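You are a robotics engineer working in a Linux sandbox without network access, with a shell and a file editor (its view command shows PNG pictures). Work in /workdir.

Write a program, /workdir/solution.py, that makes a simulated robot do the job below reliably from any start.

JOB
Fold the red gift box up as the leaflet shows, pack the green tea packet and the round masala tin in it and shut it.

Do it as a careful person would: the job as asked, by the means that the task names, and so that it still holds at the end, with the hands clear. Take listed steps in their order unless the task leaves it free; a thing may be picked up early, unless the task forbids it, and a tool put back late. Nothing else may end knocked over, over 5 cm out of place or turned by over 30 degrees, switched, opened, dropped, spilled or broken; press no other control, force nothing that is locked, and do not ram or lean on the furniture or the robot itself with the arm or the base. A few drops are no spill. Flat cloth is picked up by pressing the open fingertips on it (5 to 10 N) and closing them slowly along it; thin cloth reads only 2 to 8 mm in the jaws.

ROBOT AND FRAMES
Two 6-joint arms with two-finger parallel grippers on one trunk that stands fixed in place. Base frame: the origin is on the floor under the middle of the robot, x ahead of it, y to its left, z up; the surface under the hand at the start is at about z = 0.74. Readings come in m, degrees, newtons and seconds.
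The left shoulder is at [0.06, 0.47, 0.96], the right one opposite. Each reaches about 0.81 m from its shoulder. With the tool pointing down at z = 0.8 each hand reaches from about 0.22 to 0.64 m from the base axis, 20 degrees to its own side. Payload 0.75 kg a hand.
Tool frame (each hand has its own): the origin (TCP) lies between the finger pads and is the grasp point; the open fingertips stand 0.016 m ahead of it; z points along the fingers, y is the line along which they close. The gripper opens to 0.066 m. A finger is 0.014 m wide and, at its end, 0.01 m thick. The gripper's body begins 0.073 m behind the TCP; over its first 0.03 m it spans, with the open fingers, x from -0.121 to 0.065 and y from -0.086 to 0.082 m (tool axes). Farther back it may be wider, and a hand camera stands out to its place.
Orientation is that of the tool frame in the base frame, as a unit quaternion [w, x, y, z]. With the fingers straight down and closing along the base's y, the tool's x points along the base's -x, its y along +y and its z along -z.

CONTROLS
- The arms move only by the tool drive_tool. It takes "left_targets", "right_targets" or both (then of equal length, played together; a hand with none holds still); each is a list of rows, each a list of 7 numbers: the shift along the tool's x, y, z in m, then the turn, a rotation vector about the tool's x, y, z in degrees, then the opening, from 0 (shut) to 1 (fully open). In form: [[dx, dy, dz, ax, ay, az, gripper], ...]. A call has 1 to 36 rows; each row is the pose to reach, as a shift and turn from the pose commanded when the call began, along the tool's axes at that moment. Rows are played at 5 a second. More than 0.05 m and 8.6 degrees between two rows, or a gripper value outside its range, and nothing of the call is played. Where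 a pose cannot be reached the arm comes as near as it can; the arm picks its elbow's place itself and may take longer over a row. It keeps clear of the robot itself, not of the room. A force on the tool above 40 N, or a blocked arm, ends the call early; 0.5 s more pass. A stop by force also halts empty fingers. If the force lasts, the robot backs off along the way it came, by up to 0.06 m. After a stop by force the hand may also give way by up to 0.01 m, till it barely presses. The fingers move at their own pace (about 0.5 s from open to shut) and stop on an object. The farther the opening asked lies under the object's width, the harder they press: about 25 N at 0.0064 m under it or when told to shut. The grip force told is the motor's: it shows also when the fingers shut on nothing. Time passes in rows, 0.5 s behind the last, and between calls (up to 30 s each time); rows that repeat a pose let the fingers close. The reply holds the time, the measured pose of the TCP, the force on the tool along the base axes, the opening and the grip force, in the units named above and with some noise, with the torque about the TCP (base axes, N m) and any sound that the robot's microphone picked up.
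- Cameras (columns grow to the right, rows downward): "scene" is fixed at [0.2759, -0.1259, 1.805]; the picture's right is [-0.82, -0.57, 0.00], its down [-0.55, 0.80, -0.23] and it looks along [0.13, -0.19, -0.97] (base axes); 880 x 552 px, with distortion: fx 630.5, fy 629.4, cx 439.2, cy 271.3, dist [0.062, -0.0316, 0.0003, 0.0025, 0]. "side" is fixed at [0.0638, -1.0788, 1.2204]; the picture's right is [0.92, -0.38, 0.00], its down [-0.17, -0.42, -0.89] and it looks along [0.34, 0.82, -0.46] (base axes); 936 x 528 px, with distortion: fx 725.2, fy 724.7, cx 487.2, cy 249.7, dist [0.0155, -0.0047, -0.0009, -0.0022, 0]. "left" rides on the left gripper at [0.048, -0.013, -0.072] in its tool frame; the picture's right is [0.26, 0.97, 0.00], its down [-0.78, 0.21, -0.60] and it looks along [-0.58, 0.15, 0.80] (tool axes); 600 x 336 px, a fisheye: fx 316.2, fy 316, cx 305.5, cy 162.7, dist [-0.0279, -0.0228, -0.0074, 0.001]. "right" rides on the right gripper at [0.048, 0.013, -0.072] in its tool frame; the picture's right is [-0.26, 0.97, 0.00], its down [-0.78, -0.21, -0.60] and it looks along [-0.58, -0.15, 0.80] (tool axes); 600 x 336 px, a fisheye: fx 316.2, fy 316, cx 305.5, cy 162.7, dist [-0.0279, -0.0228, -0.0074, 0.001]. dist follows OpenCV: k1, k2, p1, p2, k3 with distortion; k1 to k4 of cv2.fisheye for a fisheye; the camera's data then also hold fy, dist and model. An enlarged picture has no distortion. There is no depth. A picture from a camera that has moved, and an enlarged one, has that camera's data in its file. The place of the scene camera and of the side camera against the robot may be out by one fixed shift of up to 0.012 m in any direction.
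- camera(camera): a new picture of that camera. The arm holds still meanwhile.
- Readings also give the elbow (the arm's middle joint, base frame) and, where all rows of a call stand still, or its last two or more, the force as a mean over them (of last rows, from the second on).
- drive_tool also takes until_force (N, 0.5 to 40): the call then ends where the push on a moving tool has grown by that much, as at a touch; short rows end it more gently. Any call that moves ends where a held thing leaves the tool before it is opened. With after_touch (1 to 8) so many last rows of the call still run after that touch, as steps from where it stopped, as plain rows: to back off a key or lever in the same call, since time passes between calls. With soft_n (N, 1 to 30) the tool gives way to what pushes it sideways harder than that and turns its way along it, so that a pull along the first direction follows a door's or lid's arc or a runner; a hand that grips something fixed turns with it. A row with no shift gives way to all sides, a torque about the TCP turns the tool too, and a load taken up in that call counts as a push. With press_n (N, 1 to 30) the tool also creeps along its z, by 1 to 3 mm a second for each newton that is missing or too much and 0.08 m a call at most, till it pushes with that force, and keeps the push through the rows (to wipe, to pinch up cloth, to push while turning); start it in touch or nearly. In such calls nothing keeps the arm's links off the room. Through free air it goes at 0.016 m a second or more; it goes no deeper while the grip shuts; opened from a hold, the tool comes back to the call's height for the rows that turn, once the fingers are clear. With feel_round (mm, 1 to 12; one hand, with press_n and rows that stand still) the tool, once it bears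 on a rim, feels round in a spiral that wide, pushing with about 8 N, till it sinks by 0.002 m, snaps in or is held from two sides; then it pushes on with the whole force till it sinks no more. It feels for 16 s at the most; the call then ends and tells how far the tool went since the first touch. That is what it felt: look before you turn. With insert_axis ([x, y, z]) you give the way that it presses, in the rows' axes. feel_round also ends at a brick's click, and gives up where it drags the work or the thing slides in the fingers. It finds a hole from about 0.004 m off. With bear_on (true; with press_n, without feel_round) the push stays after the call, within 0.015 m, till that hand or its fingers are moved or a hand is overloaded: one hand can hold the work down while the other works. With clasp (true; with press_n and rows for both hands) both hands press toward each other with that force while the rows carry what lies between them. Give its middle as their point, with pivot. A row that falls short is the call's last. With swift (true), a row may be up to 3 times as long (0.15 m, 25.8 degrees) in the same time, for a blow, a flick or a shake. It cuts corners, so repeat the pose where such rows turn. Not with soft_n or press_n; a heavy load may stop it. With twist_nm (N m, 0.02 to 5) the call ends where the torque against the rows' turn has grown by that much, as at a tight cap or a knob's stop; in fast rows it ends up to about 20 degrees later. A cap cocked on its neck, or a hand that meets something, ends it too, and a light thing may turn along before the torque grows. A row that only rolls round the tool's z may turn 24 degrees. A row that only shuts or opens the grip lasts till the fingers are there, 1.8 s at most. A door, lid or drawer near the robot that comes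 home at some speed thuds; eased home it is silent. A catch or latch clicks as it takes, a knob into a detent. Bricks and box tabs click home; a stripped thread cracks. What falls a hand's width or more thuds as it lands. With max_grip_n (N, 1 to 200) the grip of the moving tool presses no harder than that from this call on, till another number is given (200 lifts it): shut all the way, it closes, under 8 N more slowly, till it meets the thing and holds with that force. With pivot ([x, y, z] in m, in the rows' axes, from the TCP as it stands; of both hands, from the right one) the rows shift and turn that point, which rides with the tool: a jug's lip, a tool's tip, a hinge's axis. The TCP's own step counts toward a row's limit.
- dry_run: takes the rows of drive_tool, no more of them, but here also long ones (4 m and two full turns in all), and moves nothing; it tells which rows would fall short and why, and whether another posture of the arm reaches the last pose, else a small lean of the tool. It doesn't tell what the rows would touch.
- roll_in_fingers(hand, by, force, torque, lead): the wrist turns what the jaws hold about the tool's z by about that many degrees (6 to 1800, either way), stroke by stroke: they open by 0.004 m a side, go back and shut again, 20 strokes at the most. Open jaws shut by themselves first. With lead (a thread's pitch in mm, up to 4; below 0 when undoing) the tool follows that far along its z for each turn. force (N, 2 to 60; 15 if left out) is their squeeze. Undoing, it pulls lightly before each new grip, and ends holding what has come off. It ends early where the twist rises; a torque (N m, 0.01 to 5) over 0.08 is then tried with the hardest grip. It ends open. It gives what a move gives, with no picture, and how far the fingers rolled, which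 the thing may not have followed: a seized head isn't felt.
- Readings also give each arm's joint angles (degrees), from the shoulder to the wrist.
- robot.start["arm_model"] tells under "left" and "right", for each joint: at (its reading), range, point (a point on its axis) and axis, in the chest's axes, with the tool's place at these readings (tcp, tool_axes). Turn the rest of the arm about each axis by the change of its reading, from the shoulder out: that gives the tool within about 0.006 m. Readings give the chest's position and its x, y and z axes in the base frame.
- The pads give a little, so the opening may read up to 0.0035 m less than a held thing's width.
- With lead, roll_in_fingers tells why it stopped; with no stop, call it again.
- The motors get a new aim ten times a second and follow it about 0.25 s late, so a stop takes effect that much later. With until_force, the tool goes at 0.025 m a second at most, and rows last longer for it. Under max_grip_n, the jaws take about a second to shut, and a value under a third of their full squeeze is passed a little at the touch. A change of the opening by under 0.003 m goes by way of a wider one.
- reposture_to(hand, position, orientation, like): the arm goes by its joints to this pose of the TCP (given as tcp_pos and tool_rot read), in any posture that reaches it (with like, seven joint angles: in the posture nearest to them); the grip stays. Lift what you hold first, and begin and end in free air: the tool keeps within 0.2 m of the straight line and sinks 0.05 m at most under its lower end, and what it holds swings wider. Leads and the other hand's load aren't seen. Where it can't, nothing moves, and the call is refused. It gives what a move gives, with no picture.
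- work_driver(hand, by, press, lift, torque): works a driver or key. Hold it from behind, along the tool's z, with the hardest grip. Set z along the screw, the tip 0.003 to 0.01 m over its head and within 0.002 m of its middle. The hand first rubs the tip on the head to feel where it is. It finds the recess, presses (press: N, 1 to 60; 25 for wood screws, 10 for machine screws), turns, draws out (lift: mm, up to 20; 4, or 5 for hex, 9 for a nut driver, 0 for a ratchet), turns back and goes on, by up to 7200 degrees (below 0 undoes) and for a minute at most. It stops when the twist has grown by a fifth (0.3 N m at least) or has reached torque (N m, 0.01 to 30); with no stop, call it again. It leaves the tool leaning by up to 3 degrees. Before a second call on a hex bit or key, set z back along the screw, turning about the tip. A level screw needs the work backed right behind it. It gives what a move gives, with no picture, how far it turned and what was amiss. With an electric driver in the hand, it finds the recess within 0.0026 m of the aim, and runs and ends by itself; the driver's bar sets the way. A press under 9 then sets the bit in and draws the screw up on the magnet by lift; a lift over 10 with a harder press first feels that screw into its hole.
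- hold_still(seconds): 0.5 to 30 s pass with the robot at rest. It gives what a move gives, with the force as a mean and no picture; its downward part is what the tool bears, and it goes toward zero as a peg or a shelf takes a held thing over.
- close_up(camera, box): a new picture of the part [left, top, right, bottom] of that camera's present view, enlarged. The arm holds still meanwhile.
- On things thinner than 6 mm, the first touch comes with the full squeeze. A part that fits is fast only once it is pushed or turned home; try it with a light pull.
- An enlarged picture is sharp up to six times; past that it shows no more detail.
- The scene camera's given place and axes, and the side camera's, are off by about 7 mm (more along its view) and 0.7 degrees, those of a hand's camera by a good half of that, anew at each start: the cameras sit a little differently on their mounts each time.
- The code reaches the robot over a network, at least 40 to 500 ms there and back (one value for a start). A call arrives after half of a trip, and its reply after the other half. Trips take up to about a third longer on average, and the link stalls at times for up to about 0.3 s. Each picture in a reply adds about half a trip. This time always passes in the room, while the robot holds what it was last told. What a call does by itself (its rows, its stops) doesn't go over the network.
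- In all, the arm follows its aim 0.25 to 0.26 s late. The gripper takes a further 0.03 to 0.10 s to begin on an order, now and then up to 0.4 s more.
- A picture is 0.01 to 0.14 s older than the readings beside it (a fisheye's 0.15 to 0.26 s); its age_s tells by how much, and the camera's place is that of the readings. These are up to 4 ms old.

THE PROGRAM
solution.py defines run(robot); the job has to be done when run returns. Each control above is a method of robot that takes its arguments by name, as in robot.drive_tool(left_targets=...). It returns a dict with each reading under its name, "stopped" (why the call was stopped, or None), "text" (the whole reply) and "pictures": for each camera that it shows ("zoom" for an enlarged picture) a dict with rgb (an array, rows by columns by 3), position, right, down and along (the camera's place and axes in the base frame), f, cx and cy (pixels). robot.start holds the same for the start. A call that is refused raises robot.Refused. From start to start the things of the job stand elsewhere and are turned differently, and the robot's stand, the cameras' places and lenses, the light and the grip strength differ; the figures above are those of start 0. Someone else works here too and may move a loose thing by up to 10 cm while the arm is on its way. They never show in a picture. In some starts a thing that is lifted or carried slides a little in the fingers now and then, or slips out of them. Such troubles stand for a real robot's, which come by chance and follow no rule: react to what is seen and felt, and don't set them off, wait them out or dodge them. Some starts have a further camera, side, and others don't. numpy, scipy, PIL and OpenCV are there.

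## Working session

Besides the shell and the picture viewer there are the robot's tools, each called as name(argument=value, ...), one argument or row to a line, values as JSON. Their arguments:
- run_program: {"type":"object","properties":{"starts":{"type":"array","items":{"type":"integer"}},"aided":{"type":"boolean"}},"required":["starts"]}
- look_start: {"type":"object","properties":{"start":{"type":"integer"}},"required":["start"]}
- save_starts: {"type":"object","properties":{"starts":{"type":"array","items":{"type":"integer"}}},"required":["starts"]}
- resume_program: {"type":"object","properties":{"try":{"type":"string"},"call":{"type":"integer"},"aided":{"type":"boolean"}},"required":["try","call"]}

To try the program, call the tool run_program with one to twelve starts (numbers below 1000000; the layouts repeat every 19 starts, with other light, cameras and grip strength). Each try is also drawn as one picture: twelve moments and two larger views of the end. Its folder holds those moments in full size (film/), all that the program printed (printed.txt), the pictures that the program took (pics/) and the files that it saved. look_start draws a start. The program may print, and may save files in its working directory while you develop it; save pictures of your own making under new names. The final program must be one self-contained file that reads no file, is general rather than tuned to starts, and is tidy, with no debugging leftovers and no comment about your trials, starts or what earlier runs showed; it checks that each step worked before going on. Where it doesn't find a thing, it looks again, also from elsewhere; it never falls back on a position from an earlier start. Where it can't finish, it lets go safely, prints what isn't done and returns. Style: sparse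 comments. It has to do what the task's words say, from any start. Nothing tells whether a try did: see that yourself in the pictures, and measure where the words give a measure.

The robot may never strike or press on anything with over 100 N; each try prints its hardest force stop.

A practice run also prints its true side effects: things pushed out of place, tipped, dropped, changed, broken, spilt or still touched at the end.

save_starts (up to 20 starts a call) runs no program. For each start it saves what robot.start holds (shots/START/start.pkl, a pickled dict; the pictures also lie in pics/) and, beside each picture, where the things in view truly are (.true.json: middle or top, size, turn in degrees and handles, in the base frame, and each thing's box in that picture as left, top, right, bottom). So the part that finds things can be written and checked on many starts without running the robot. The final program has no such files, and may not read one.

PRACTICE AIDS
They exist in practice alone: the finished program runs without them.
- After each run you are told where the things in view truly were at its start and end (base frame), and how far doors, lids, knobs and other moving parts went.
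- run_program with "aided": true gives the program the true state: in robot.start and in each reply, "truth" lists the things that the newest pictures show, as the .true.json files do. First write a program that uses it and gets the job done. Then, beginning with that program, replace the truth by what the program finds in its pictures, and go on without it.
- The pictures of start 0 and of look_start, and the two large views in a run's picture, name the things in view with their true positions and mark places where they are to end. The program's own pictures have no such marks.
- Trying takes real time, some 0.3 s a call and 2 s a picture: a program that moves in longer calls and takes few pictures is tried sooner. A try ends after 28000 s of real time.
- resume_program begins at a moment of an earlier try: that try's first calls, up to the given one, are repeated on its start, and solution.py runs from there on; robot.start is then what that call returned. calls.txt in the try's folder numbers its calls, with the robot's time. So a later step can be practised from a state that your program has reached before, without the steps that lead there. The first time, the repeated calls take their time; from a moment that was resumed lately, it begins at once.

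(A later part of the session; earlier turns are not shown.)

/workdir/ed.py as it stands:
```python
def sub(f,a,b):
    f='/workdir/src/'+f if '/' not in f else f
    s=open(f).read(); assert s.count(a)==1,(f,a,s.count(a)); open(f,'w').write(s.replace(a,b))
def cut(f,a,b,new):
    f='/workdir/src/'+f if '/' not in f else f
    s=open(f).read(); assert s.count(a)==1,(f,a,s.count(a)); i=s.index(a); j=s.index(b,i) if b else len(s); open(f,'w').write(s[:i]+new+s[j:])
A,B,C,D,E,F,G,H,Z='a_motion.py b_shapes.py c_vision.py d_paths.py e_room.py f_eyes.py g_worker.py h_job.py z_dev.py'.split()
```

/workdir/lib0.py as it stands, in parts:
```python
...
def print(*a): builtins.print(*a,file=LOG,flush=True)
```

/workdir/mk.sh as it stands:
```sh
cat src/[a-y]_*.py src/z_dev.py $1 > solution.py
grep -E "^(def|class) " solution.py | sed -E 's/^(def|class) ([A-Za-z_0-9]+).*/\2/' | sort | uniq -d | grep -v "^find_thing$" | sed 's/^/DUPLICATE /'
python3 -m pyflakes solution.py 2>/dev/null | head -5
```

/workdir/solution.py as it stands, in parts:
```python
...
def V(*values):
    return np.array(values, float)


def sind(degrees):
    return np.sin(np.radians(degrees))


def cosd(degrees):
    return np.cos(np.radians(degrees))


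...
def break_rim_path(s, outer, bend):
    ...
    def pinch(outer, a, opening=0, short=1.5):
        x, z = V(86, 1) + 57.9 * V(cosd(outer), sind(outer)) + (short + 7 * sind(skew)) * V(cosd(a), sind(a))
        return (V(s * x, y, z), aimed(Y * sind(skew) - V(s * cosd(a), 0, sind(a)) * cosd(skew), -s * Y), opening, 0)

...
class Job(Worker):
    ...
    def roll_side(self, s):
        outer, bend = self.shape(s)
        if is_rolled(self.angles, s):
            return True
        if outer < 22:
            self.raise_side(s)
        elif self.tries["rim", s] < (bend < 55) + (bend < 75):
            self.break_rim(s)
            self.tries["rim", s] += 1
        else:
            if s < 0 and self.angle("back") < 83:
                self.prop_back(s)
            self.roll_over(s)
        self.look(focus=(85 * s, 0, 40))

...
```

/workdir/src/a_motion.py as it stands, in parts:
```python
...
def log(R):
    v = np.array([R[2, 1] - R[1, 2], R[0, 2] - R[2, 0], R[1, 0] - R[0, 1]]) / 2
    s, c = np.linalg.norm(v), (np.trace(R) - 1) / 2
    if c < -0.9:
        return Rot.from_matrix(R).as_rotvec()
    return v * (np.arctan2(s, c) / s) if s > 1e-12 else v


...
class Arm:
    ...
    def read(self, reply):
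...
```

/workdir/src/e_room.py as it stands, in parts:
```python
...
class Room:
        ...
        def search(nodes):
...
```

View /tmp/a.png

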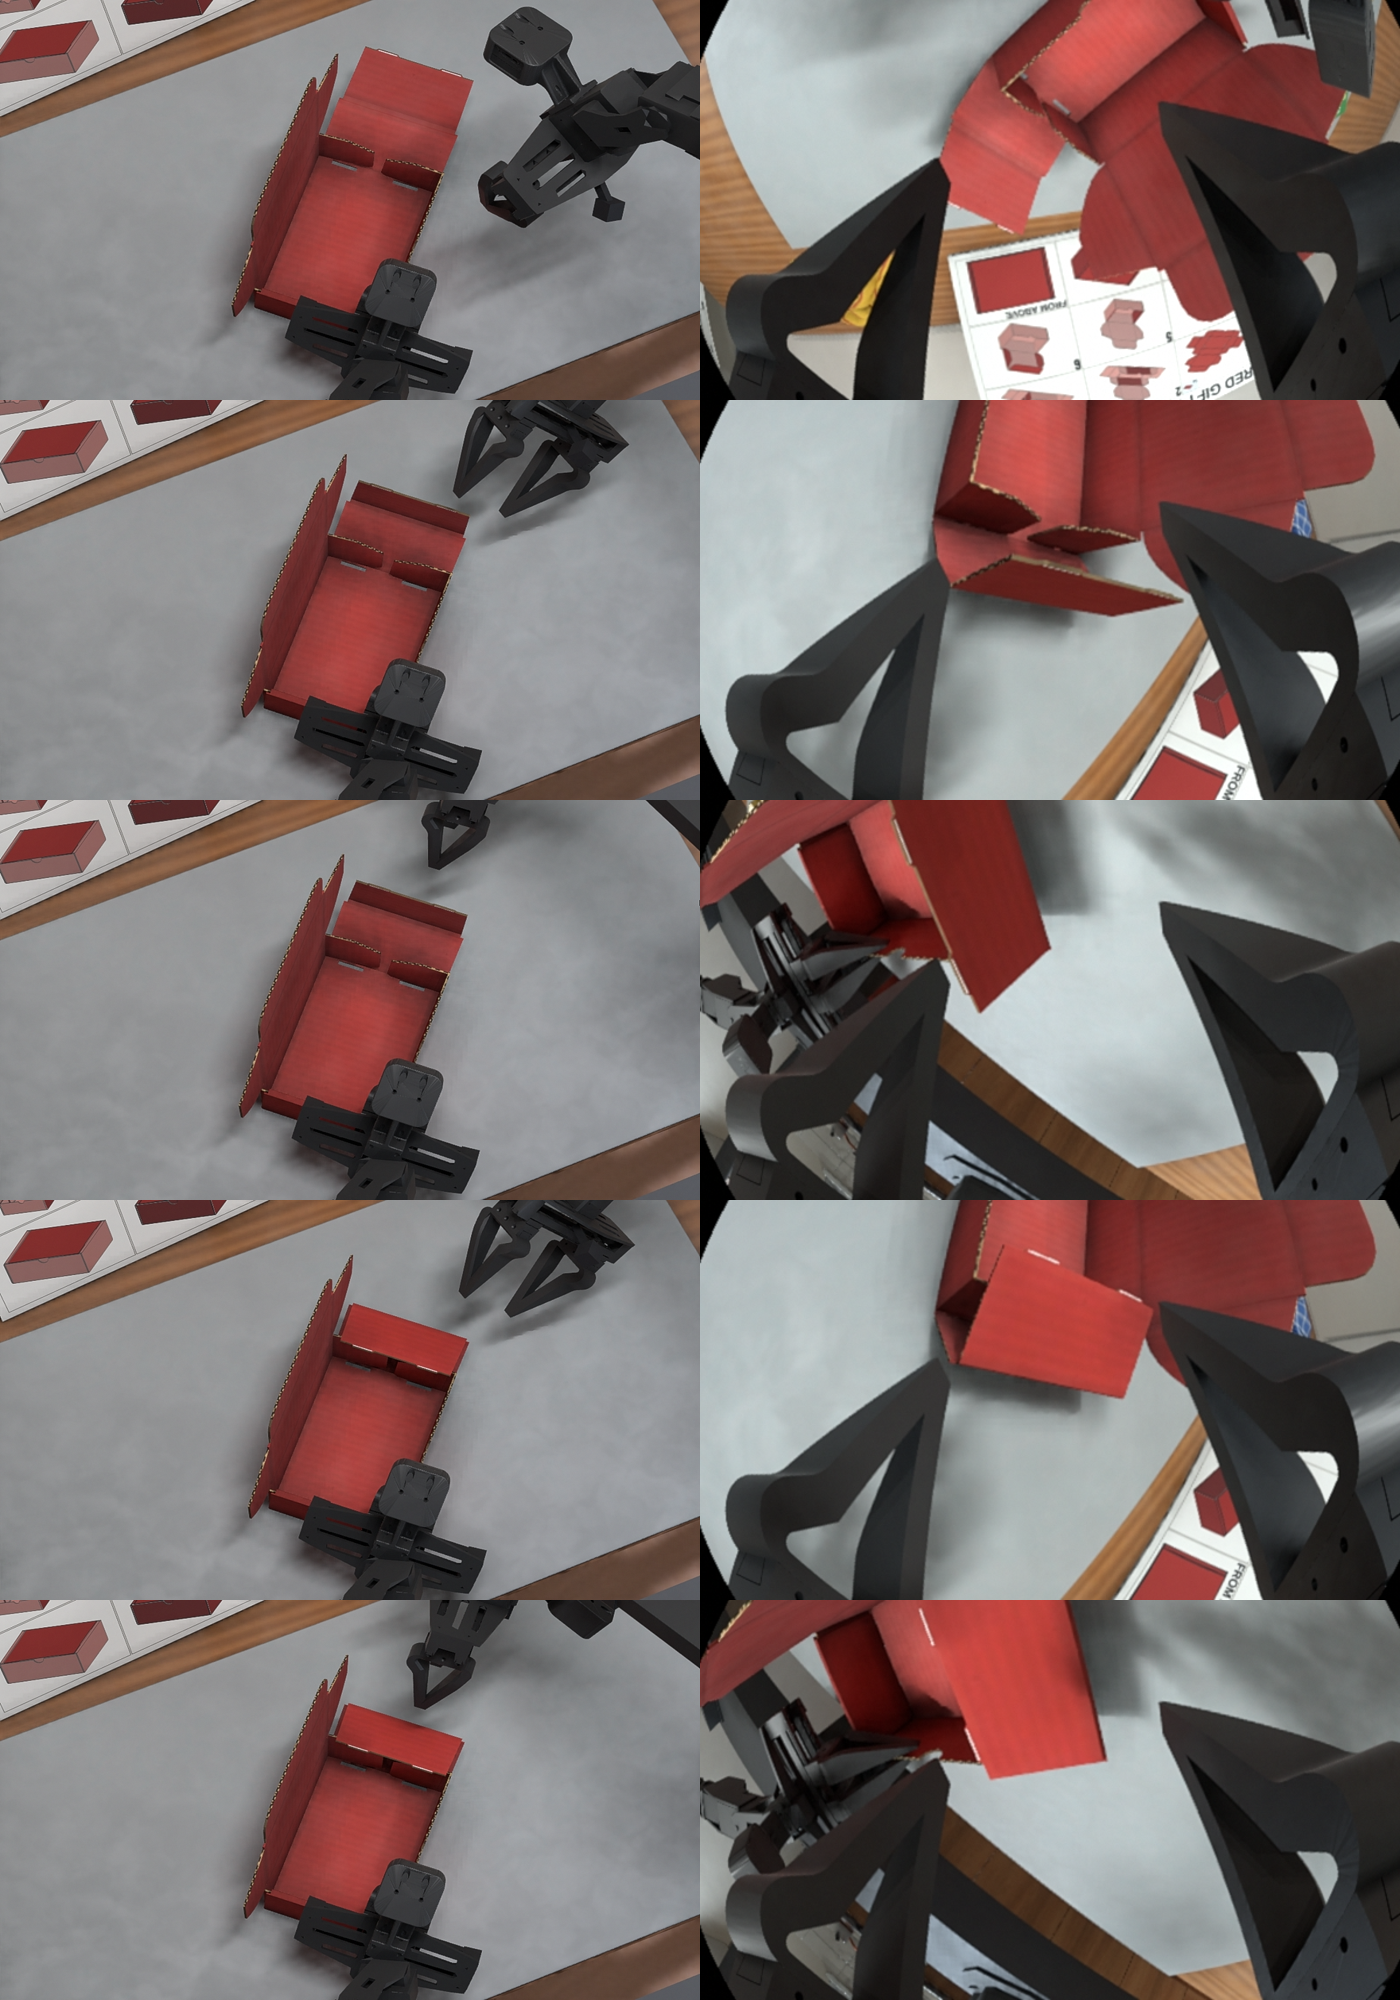

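```bash
cd /workdir; cat e70.py; sed -n 1,36p src/z_dev.py | cut -c1-260; sed -n 60,147p src/z_dev.py | cut -c1-220; for s in 78 81 88 93; do n=$(grep "heard: click" runs/099_start$s/log.txt | tail -1 | awk '{print $2}'); echo start $s click $n; awk -v n=$n '$1>=n-8 && $1<=n+2' runs/099_start$s/trace.txt | cut -c1-130; done
```

```text
def run(robot):
    global AID, MAXT, MAXFAIL
    AID=False; MAXT=2600; MAXFAIL=7
    dev_run(robot)


import time, pickle, traceback, os
np.set_printoptions(precision=3,suppress=True,linewidth=200)
LOG=open('log.txt','a')
def note(*a): print(*a,file=LOG,flush=True)
TN={'front':'front wall','back':'back wall','lid':'lid','tuck':'tuck flap'}
for _s,_w in ((1,'right'),(-1,'left')):
    for _k,_v in (('front ear','front ear'),('back ear','back ear'),('wing','lid wing'),('outer','outer wall'),('rim','wall top'),('inner','inner wall')): TN[_k,_s]=_w+' '+_v
def short(n): return n[0] if isinstance(n,str) else ''.join(w[0] for w in n[0].split())+'+-'[n[1]<0]
class Spy:
    def __init__(s,robot):
        s._r=robot; s.start=robot.start; s.Refused=robot.Refused; s.n=0; s.T={}; s.clock=0; s.upd(robot.start); s.trace=open('trace.txt','a')
    def upd(s,r):
        s.clock=r.get('clock',s.clock)
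        for t in r.get('truth') or []: s.T[t['name'].replace('red gift box','').strip()]=dict(t,n=s.n)
    def angles(s,since=-1): return {k:s.T[v]['now'] for k,v in TN.items() if v in s.T and s.T[v]['n']>=since}
    def told(s,since=-1): return ' '.join('%s%.0f'%(short(k),a) for k,a in s.angles(since).items() if abs(a)>1.5)
    def __getattr__(s,k):
        f=getattr(s._r,k)
        def g(**a):
            try: r=f(**a)
            except s.Refused as e: note('  REFUSED',s.n,k,str(e)[:150]); raise
            s.n+=1; s.upd(r)
            if r.get('stopped'): note('  STOP',s.n,r['stopped'][:110])
            for m in re.findall(r'heard:.*|.*out of reach.*',r['text']): note('  TEXT',s.n,m[:170])
            if k in('drive_tool','hold_still'):
                h='left' if 'left_targets' in a else 'right'; b=s.T.get('',{})
                print(s.n,'%.0f'%s.clock,h[0] if k=='drive_tool' else '.',len(a.get(h+'_targets',[])),'F',*np.round(r[h+'_ft_force']).astype(int),'w%.1f/%.0f'%(r[h+'_grip_width']*1000,r[h+'_grip_force']),'z%.1f'%(r[h+'_tcp_pos'][2]*1000-762),s.told(s.n),*([b['
            return r
        return g
    def at(s,n=''): t=s.T[n]; return V(*t['centre'][:2],t['yaw'])
def dump(name,obj): pickle.dump(obj,open(name+'.pkl','wb'))
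def pack_view(v): return dict(pic={**v.picture,'rgb':cv2.imencode('.png',v.picture['rgb'])[1]},eye=v.eye,R=v.R,slack=v.slack,free=cv2.imencode('.png',v.free.astype(np.uint8))[1],grey=v.grey)
AID=True; STOP_AFTER=99; MAXFAIL=4; MAXT=2000
class Halt(BaseException): pass
        note(' calib',hand,len(s.eyes.sightings),s.calibrated,np.degrees(s.arm[hand].offset).round(1),(s.eyes.fix[hand][:3]*1000).round(1))
    def views(s,*a,**k):
        s.since=s.robot.n+2; v=super().views(*a,**k); R=s.robot
        dump('look%04d'%R.n,dict(mode=s.mode,views=[pack_view(x) for x in v],at=s.at,angles=dict(s.angles),unsure=s.unsure,true=s.true() if s.frame else None,tangles=R.angles(),fresh=list(R.angles(s.since)),step=s.index)
    def look(s,*a,**k):
        s.mode='look'
        try: return super().look(*a,**k)
        finally: s.mode=None
    def glance(s,*a):
        s.mode='glance'
        try: return super().glance(*a)
        finally: s.mode=None
    def believe(s,fit):
        R=s.robot
        if s.mode and s.frame:
            t=s.true(); e=np.r_[to_local(t,place(fit.at)[0])[0,:2],turn_between(t[2],fit.at[2])]; fresh=R.angles(s.since)
            bad={k:fit.angles.get(k,0)-a for k,a in fresh.items() if abs(fit.angles.get(k,0)-a)>3}
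            fix=AID and (np.hypot(*e[:2])>3.5 or abs(e[2])>1.5 or any(abs(x)>7 for k,x in bad.items() if k[0] not in('rim','inner')) or any(abs(bad.get(('rim',u),0)+bad.get(('inner',u),0))>9 for u in(1,-1)))
            note('  ',s.mode,R.n,'t%.0f'%R.clock,s.count,'e',*e.round(1),*['%s%+.0f'%(short(k),x) for k,x in bad.items()],'FIXED' if fix else '',('| '+R.told()) if s.mode=='look' else '')
            if fix:
                if np.hypot(*e[:2])>3.5 or abs(e[2])>1.5: fit.at=V(*t[:2],fit.at[2]-e[2])
                fit.angles.update({k:a for k,a in fresh.items() if k in fit.angles or abs(a)>3})
        elif s.mode: note('  ',s.mode,R.n,'t%.0f'%R.clock,s.count,fit.at,*['%s%.0f'%(short(k),a) for k,a in fit.angles.items() if abs(a)>1.5 and s.mode=='look'])
        super().believe(fit)
    def slide(s,h,path,flip,way):
        note('  slide',s.robot.n,h,path['hold'][-1][0].round(),flip,way[0],way[-1]); super().slide(h,path,flip,way)
        note('  slid off by',np.round((s.at-way[-1])*(1000,1000,1),1))
    def parts(s): return dict(job=s,body=s.body,eyes=s.eyes,room=s.room,**s.arm)
    def save(s):
        skip=('robot','body','eyes','room','arm','arms','reply','scene')
        dump('state%04d'%s.robot.n,dict({k:{a:b for a,b in o.__dict__.items() if a not in skip} for k,o in s.parts().items()},n=s.robot.n,T=s.robot.T))
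    def achieve(s,step,*args,**k):
        s.index=[i for i,x in enumerate(s.steps()) if x[1]==step and tuple(x[2:])==args][0]
        if s.index>STOP_AFTER: raise Halt
        def logged(*a):
            if s.robot.clock>MAXT: raise Halt
            s.save(); note('STEP',s.index,step.__name__,*a,'call',s.robot.n,'t%.0f'%s.robot.clock)
            try: return step(*a)
            except (Trouble,s.robot.Refused) as e:
                note('  TROUBLE',s.robot.n,e,[f.name for f in traceback.extract_tb(e.__traceback__)][1:6]); s.fails+=1
                if s.fails>MAXFAIL: raise Halt
                raise
        return super().achieve(logged,*args)
def dev_run(robot,states=None,shift=0):
    global DEV
    robot=Spy(robot)
    if 'pictures' in robot.start and len(robot.start['pictures'])>2: dump('start',robot.start); DEV=d=Dev(robot)
    else:
        f=states if isinstance(states,str) else min(states,key=lambda f:np.abs(pickle.load(open('/workdir/runs/'+f+'.pkl','rb'))['right']['told'][0]-Arm(robot.start,'right').told[0]).sum())
        S=pickle.load(open('/workdir/runs/'+f+'.pkl','rb')); now=robot.start; robot.start=pickle.load(open('/workdir/runs/'+f.split('/')[0]+'/start.pkl','rb')); dump('start',robot.start)
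        DEV=d=Dev(robot)
        for k,o in d.parts().items(): o.__dict__.update(S[k])
        d.index+=shift; d.fails=0; robot.n=S['n']; robot.T=S['T']; robot.upd(now); d.body.take(now); note('RESUMED',f)
    try: d.work(d.index)
    except Halt: note('HALT')
    except Exception: note(traceback.format_exc())
    note('END',robot.n,'t%.0f'%robot.clock,robot.told())
def warm(robot):
    """Fresh start with the calibration of an earlier run of the same start."""
    global DEV
    import glob
    robot=Spy(robot); dump('start',robot.start)
    f=[f for f in sorted(glob.glob('/workdir/calib/*.pkl')) if np.abs(np.array(pickle.load(open(f,'rb'))['key'])-robot.start['pictures']['scene']['position']).max()<1e-4][0]
    S=pickle.load(open(f,'rb')); DEV=d=Dev(robot); note('WARM',f)
    d.eyes.__dict__.update(S['eyes']); d.room.board=S['room']['board']; d.calibrated=S['job']['calibrated']; d.frame=S['job'].get('frame')
    for h,arm in d.arm.items(): arm.offset=S[h]['offset']; arm.sync(); d.body.repose(h,arm.aim)
    d.park('left'); d.park('right'); d.find_blank()
    return d
def graft(robot,run,calib,index,prep=None):
    """Goes on from a moment of an old try, with the angles taken from the truth."""
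    global DEV
    robot=Spy(robot); now=robot.start; robot.start=pickle.load(open('/workdir/runs/'+run+'/start.pkl','rb')); dump('start',robot.start)
    S=pickle.load(open('/workdir/calib/%d.pkl'%calib,'rb')); DEV=d=Dev(robot); note('GRAFT')
    d.eyes.__dict__.update(S['eyes']); d.room.board=S['room']['board']; d.calibrated=S['job']['calibrated']; d.frame=S['job'].get('frame')
    d.body.take(now)
    try:
        for h,arm in d.arm.items(): arm.offset=S[h]['offset']; arm.sync(); arm.grip=arm.width
        for h,arm in d.arm.items():
            p,R=arm.pose(); d.body.move(step=.01,**{h:[(p+.07*Z,R)]})
        for h,arm in d.arm.items(): d.body.repose(h,arm.aim)
        for c in ('scene','left','right'): robot.camera(camera=c)
        d.at=d.true(); d.angles=robot.angles(); note(d.at,robot.told())
        d.park('left'); d.park('right')
        for name in THINGS: d.find_thing(name)
        d.look(); d.work(index)
    except Halt: note('HALT')
    except Exception: note(traceback.format_exc())
    note('END',robot.n,'t%.0f'%robot.clock,robot.told())
start 78 click 571
563 1109 . 0 F -8 0 1 w65.9/0 z100.7 f89 b85 o+43 r+49 i+18 fe-90 be-90 o-90 r-89 i-91 [0.412, -0.203] -53.0 
566 1111 r 1 F -4 0 0 w65.9/0 z100.8 f89 b85 o+43 r+49 i+18 fe-90 be-90 o-90 r-89 i-91 [0.412, -0.203] -53.0 
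567 1119 r 36 F 0 1 2 w35.8/1 z25.6 f89 b85 fe+90 be+89 o+89 r+96 i+44 fe-90 be-90 o-90 r-89 i-91 [0.412, -0.203] -53.0 
568 1121 r 5 F -8 -3 8 w18.5/6 z14.0 f89 b86 fe+90 be+90 o+90 r+96 i+69 fe-90 be-90 o-90 r-89 i-91 [0.412, -0.203] -53.0 
569 1123 r 8 F -6 -3 5 w5.9/20 z12.1 f89 b86 fe+90 be+90 o+90 r+74 i+106 fe-90 be-90 o-90 r-89 i-91 [0.412, -0.203] -53.0 
570 1124 r 2 F 0 1 13 w6.0/17 z12.0 f89 b86 fe+90 be+90 o+90 r+74 i+106 fe-90 be-90 o-90 r-89 i-91 [0.412, -0.203] -53.0 
571 1126 r 2 F 0 2 19 w5.9/16 z10.7 f89 b86 fe+90 be+90 o+90 r+88 i+92 fe-90 be-90 o-90 r-89 i-91 [0.412, -0.202] -53.0 
572 1127 r 2 F 0 2 24 w5.9/16 z10.2 f89 b86 fe+90 be+90 o+90 r+88 i+92 fe-90 be-90 o-90 r-89 i-91 [0.412, -0.202] -53.0 
573 1128 r 2 F 0 0 27 w6.7/18 z7.5 f89 b86 fe+90 be+90 o+90 r+89 i+92 fe-90 be-90 o-90 r-89 i-91 [0.412, -0.202] -53.0 
start 81 click 573
565 1100 . 0 F -9 -2 1 w65.9/0 z112.1 f90 b85 fe+88 o+44 r+47 i+18 fe-90 be-90 o-90 r-88 i-91 [0.39, -0.18] -45.0 
568 1102 r 1 F 5 1 -2 w65.9/0 z112.1 f90 b85 fe+88 o+44 r+47 i+18 fe-90 be-90 o-90 r-88 i-91 [0.39, -0.18] -45.0 
569 1110 r 36 F 0 1 3 w35.8/0 z26.8 f90 b85 fe+90 be+89 o+89 r+95 i+44 fe-90 be-90 o-90 r-88 i-91 [0.39, -0.18] -45.0 
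570 1112 r 5 F -4 -2 3 w18.8/0 z12.7 f89 b85 fe+90 be+89 o+89 r+79 i+91 fe-90 be-90 o-90 r-88 i-91 [0.39, -0.18] -45.0 
571 1115 r 8 F -7 -2 2 w5.8/20 z12.3 f89 b85 fe+90 be+90 o+90 r+74 i+106 fe-90 be-90 o-90 r-88 i-91 [0.39, -0.18] -45.0 
572 1116 r 2 F 0 0 14 w5.9/17 z12.2 f90 b85 fe+90 be+90 o+90 r+75 i+106 fe-90 be-90 o-90 r-88 i-91 [0.39, -0.18] -45.0 
573 1117 r 2 F -3 -1 18 w6.1/16 z11.0 f90 b85 fe+90 be+90 o+90 r+88 i+92 fe-90 be-90 o-90 r-88 i-91 [0.39, -0.18] -45.0 
574 1118 r 2 F 0 1 23 w6.1/16 z10.2 f90 b85 fe+90 be+90 o+90 r+88 i+92 fe-90 be-90 o-90 r-88 i-91 [0.39, -0.18] -45.0 
575 1120 r 2 F 2 2 24 w6.4/14 z6.0 f90 b85 fe+90 be+90 o+90 r+88 i+92 fe-90 be-90 o-90 r-88 i-91 [0.39, -0.18] -45.0 
start 88 click 592
584 1187 . 0 F -11 -2 0 w65.7/0 z106.4 f91 b85 o+44 r+49 i+16 fe-90 be-90 o-90 r-88 i-91 [0.416, -0.175] -44.0 
587 1188 r 1 F -11 -3 0 w65.7/0 z106.2 f91 b85 o+44 r+49 i+16 fe-90 be-90 o-90 r-88 i-91 [0.416, -0.175] -44.0 
588 1197 r 36 F 2 2 4 w36.4/0 z27.6 f91 b85 fe+90 be+89 o+89 r+97 i+41 fe-90 be-90 o-90 r-88 i-91 [0.416, -0.175] -44.0 
589 1199 r 5 F -2 -2 3 w19.4/0 z12.9 f91 b86 fe+90 be+89 o+89 r+81 i+88 fe-90 be-90 o-90 r-88 i-91 [0.415, -0.175] -44.0 
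590 1201 r 8 F -8 -3 5 w6.0/20 z12.9 f91 b86 fe+90 be+90 o+90 r+73 i+107 fe-90 be-90 o-90 r-88 i-91 [0.416, -0.175] -44.0 
591 1202 r 2 F -5 -1 13 w6.0/17 z12.8 f91 b86 fe+90 be+90 o+90 r+74 i+107 fe-90 be-90 o-90 r-88 i-91 [0.416, -0.175] -44.0 
592 1204 r 2 F -1 1 18 w6.0/16 z11.2 f91 b86 fe+90 be+90 o+90 r+89 i+91 fe-90 be-90 o-90 r-88 i-91 [0.416, -0.175] -44.0 
593 1205 r 2 F 3 3 19 w6.0/14 z6.5 f91 b86 fe+90 be+90 o+90 r+90 i+91 fe-90 be-90 o-90 r-88 i-91 [0.416, -0.175] -44.0 
594 1206 r 2 F 1 1 1 w6.0/15 z6.6 f91 b86 fe+90 be+90 o+90 r+90 i+91 fe-90 be-90 o-90 r-88 i-91 [0.416, -0.175] -44.0 
start 93 click 578
570 1083 . 0 F -12 -3 0 w65.8/0 z98.4 f90 b85 fe+88 o+44 r+47 i+17 fe-90 be-90 o-90 r-90 i-89 [0.419, -0.165] -46.0 
573 1085 r 1 F -9 -1 0 w65.8/0 z98.3 f90 b85 fe+88 o+44 r+47 i+17 fe-90 be-90 o-90 r-90 i-89 [0.419, -0.165] -46.0 
574 1093 r 36 F 1 2 2 w35.8/1 z25.7 f90 b85 fe+90 be+90 o+89 r+96 i+44 fe-90 be-90 o-90 r-90 i-89 [0.419, -0.165] -46.0 
575 1095 r 5 F -6 -5 1 w19.2/0 z9.9 f90 b85 fe+90 be+89 o+89 r+79 i+91 fe-90 be-90 o-90 r-90 i-89 [0.419, -0.164] -46.0 
576 1097 r 8 F -8 -4 3 w5.9/20 z9.5 f90 b85 fe+90 be+90 o+90 r+73 i+107 fe-90 be-90 o-90 r-90 i-89 [0.419, -0.164] -45.0 
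577 1098 r 2 F -6 -2 13 w5.9/17 z9.4 f90 b85 fe+90 be+90 o+90 r+74 i+107 fe-90 be-90 o-90 r-90 i-89 [0.419, -0.164] -45.0 
578 1099 r 2 F -3 0 18 w5.9/16 z7.8 f90 b85 fe+90 be+90 o+90 r+88 i+92 fe-90 be-90 o-90 r-90 i-89 [0.419, -0.164] -45.0 
579 1101 r 2 F -2 0 20 w6.5/15 z4.8 f90 b85 fe+90 be+90 o+90 r+88 i+92 fe-90 be-90 o-90 r-90 i-89 [0.419, -0.164] -45.0 
580 1102 r 2 F 1 3 23 w6.6/16 z0.8 f90 b85 fe+90 be+90 o+90 r+89 i+91 fe-90 be-90 o-90 r-90 i-89 [0.419, -0.164] -46.0 
```

```bash
cd /workdir; cat > t62.py <<'E'
import glob,re
g=lambda k,l:(lambda m:int(m.group(1)) if m else None)(re.search(r' %s(-?\d+) '%re.escape(k),l))
for s in '+-':
  for f in sorted(glob.glob('runs/0[89][0-9]_start*/log.txt')):
    L=open(f).read().split('STEP ')
    out=[]
    for b in L:
        if b.startswith('13 roll_side 1' if s=='+' else '12 roll_side -1'):
            ls=[l+' ' for l in b.split('\n') if l.startswith('   look') and '|' in l]
            if ls:
                e=ls[-1].split('|')[0].split(' e ')[1].split()[:3]; l=ls[-1].split('|')[1]
                v=[g(k+s,l) for k in 'ori']; out.append('%s/%s/%s'%tuple(v)+('*' if 'click' in b else ''))
    if len(out)>1: print(s,f[5:-8].replace('_start',':'),' '.join(out[:7]))
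E
python3 t62.py
```

```text
+ 084:20 27/None/23 42/46/19 90/90/90*
+ 085:38 26/None/18 34/34/14 41/44/13 41/44/13 40/44/13 40/44/12 40/43/12
+ 085:40 30/None/22 43/48/19 90/89/90*
+ 085:41 28/None/22 68/9/42 39/49/21 90/87/92*
+ 085:43 30/None/23 43/46/20 90/88/91*
+ 085:46 None/None/22 None/None/22 30/None/23 68/48/15 39/47/14 90/89/91*
+ 085:47 30/None/22 33/42/23 40/42/14 39/42/14 39/42/14 39/42/14 39/42/14
+ 085:52 28/None/23 39/45/20 90/88/91*
+ 085:54 30/None/22 41/45/20 90/88/92*
+ 085:56 30/None/23 38/37/23 37/41/9 44/49/12 90/91/89*
+ 088:51 29/None/22 43/42/21 90/88/92*
+ 088:57 31/None/23 43/44/21 90/88/91*
+ 088:58 30/None/23 42/41/22 90/89/91*
+ 088:63 31/None/23 44/44/21 90/89/91*
+ 088:72 30/None/23 43/47/19 90/90/90*
+ 099:76 None/None/21 30/None/22 42/39/21 90/88/91*
+ 099:78 31/None/23 43/49/18 90/89/92*
+ 099:79 30/None/23 43/45/21 90/89/91*
+ 099:80 31/None/24 43/46/20 90/89/90*
+ 099:81 31/None/23 44/47/18 90/88/92*
+ 099:83 29/None/22 43/37/23 90/88/92*
+ 099:85 30/None/23 45/38/23 90/88/92*
+ 099:86 30/None/23 44/49/16 90/89/91*
+ 099:87 32/None/23 44/46/20 90/89/91*
+ 099:88 28/None/22 44/49/16 90/89/91*
+ 099:89 30/None/22 42/43/20 90/89/91*
+ 099:93 31/None/23 44/47/17 90/89/91*
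```

```bash
cd /workdir; cp -r src src_bak_0620; cat > /tmp/p.py <<'E'
from ed import *
sub(D,'(short + 7 * sind(skew)) * V(cosd(a), sind(a))','(short + 4 * sind(skew)) * V(cosd(a), sind(a))')
sub(H,'elif self.tries["rim", s] < (bend < 55) + (bend < 75):','elif self.tries["rim", s] < (bend < 55) + (bend < 80) + (bend < 80 and s > 0):')
E
python3 /tmp/p.py; sed 's/AID=False; MAXT=2600/STOP_AFTER=13; AID=False; MAXT=1600/; s/global AID,/global STOP_AFTER, AID,/' e70.py > e71.py; cat e71.py; sh mk.sh e71.py; python3 -c "import ast;ast.parse(open('solution.py').read())"
```

```text
def run(robot):
    global STOP_AFTER, AID, MAXT, MAXFAIL
    STOP_AFTER=13; AID=False; MAXT=1600; MAXFAIL=7
    dev_run(robot)
```

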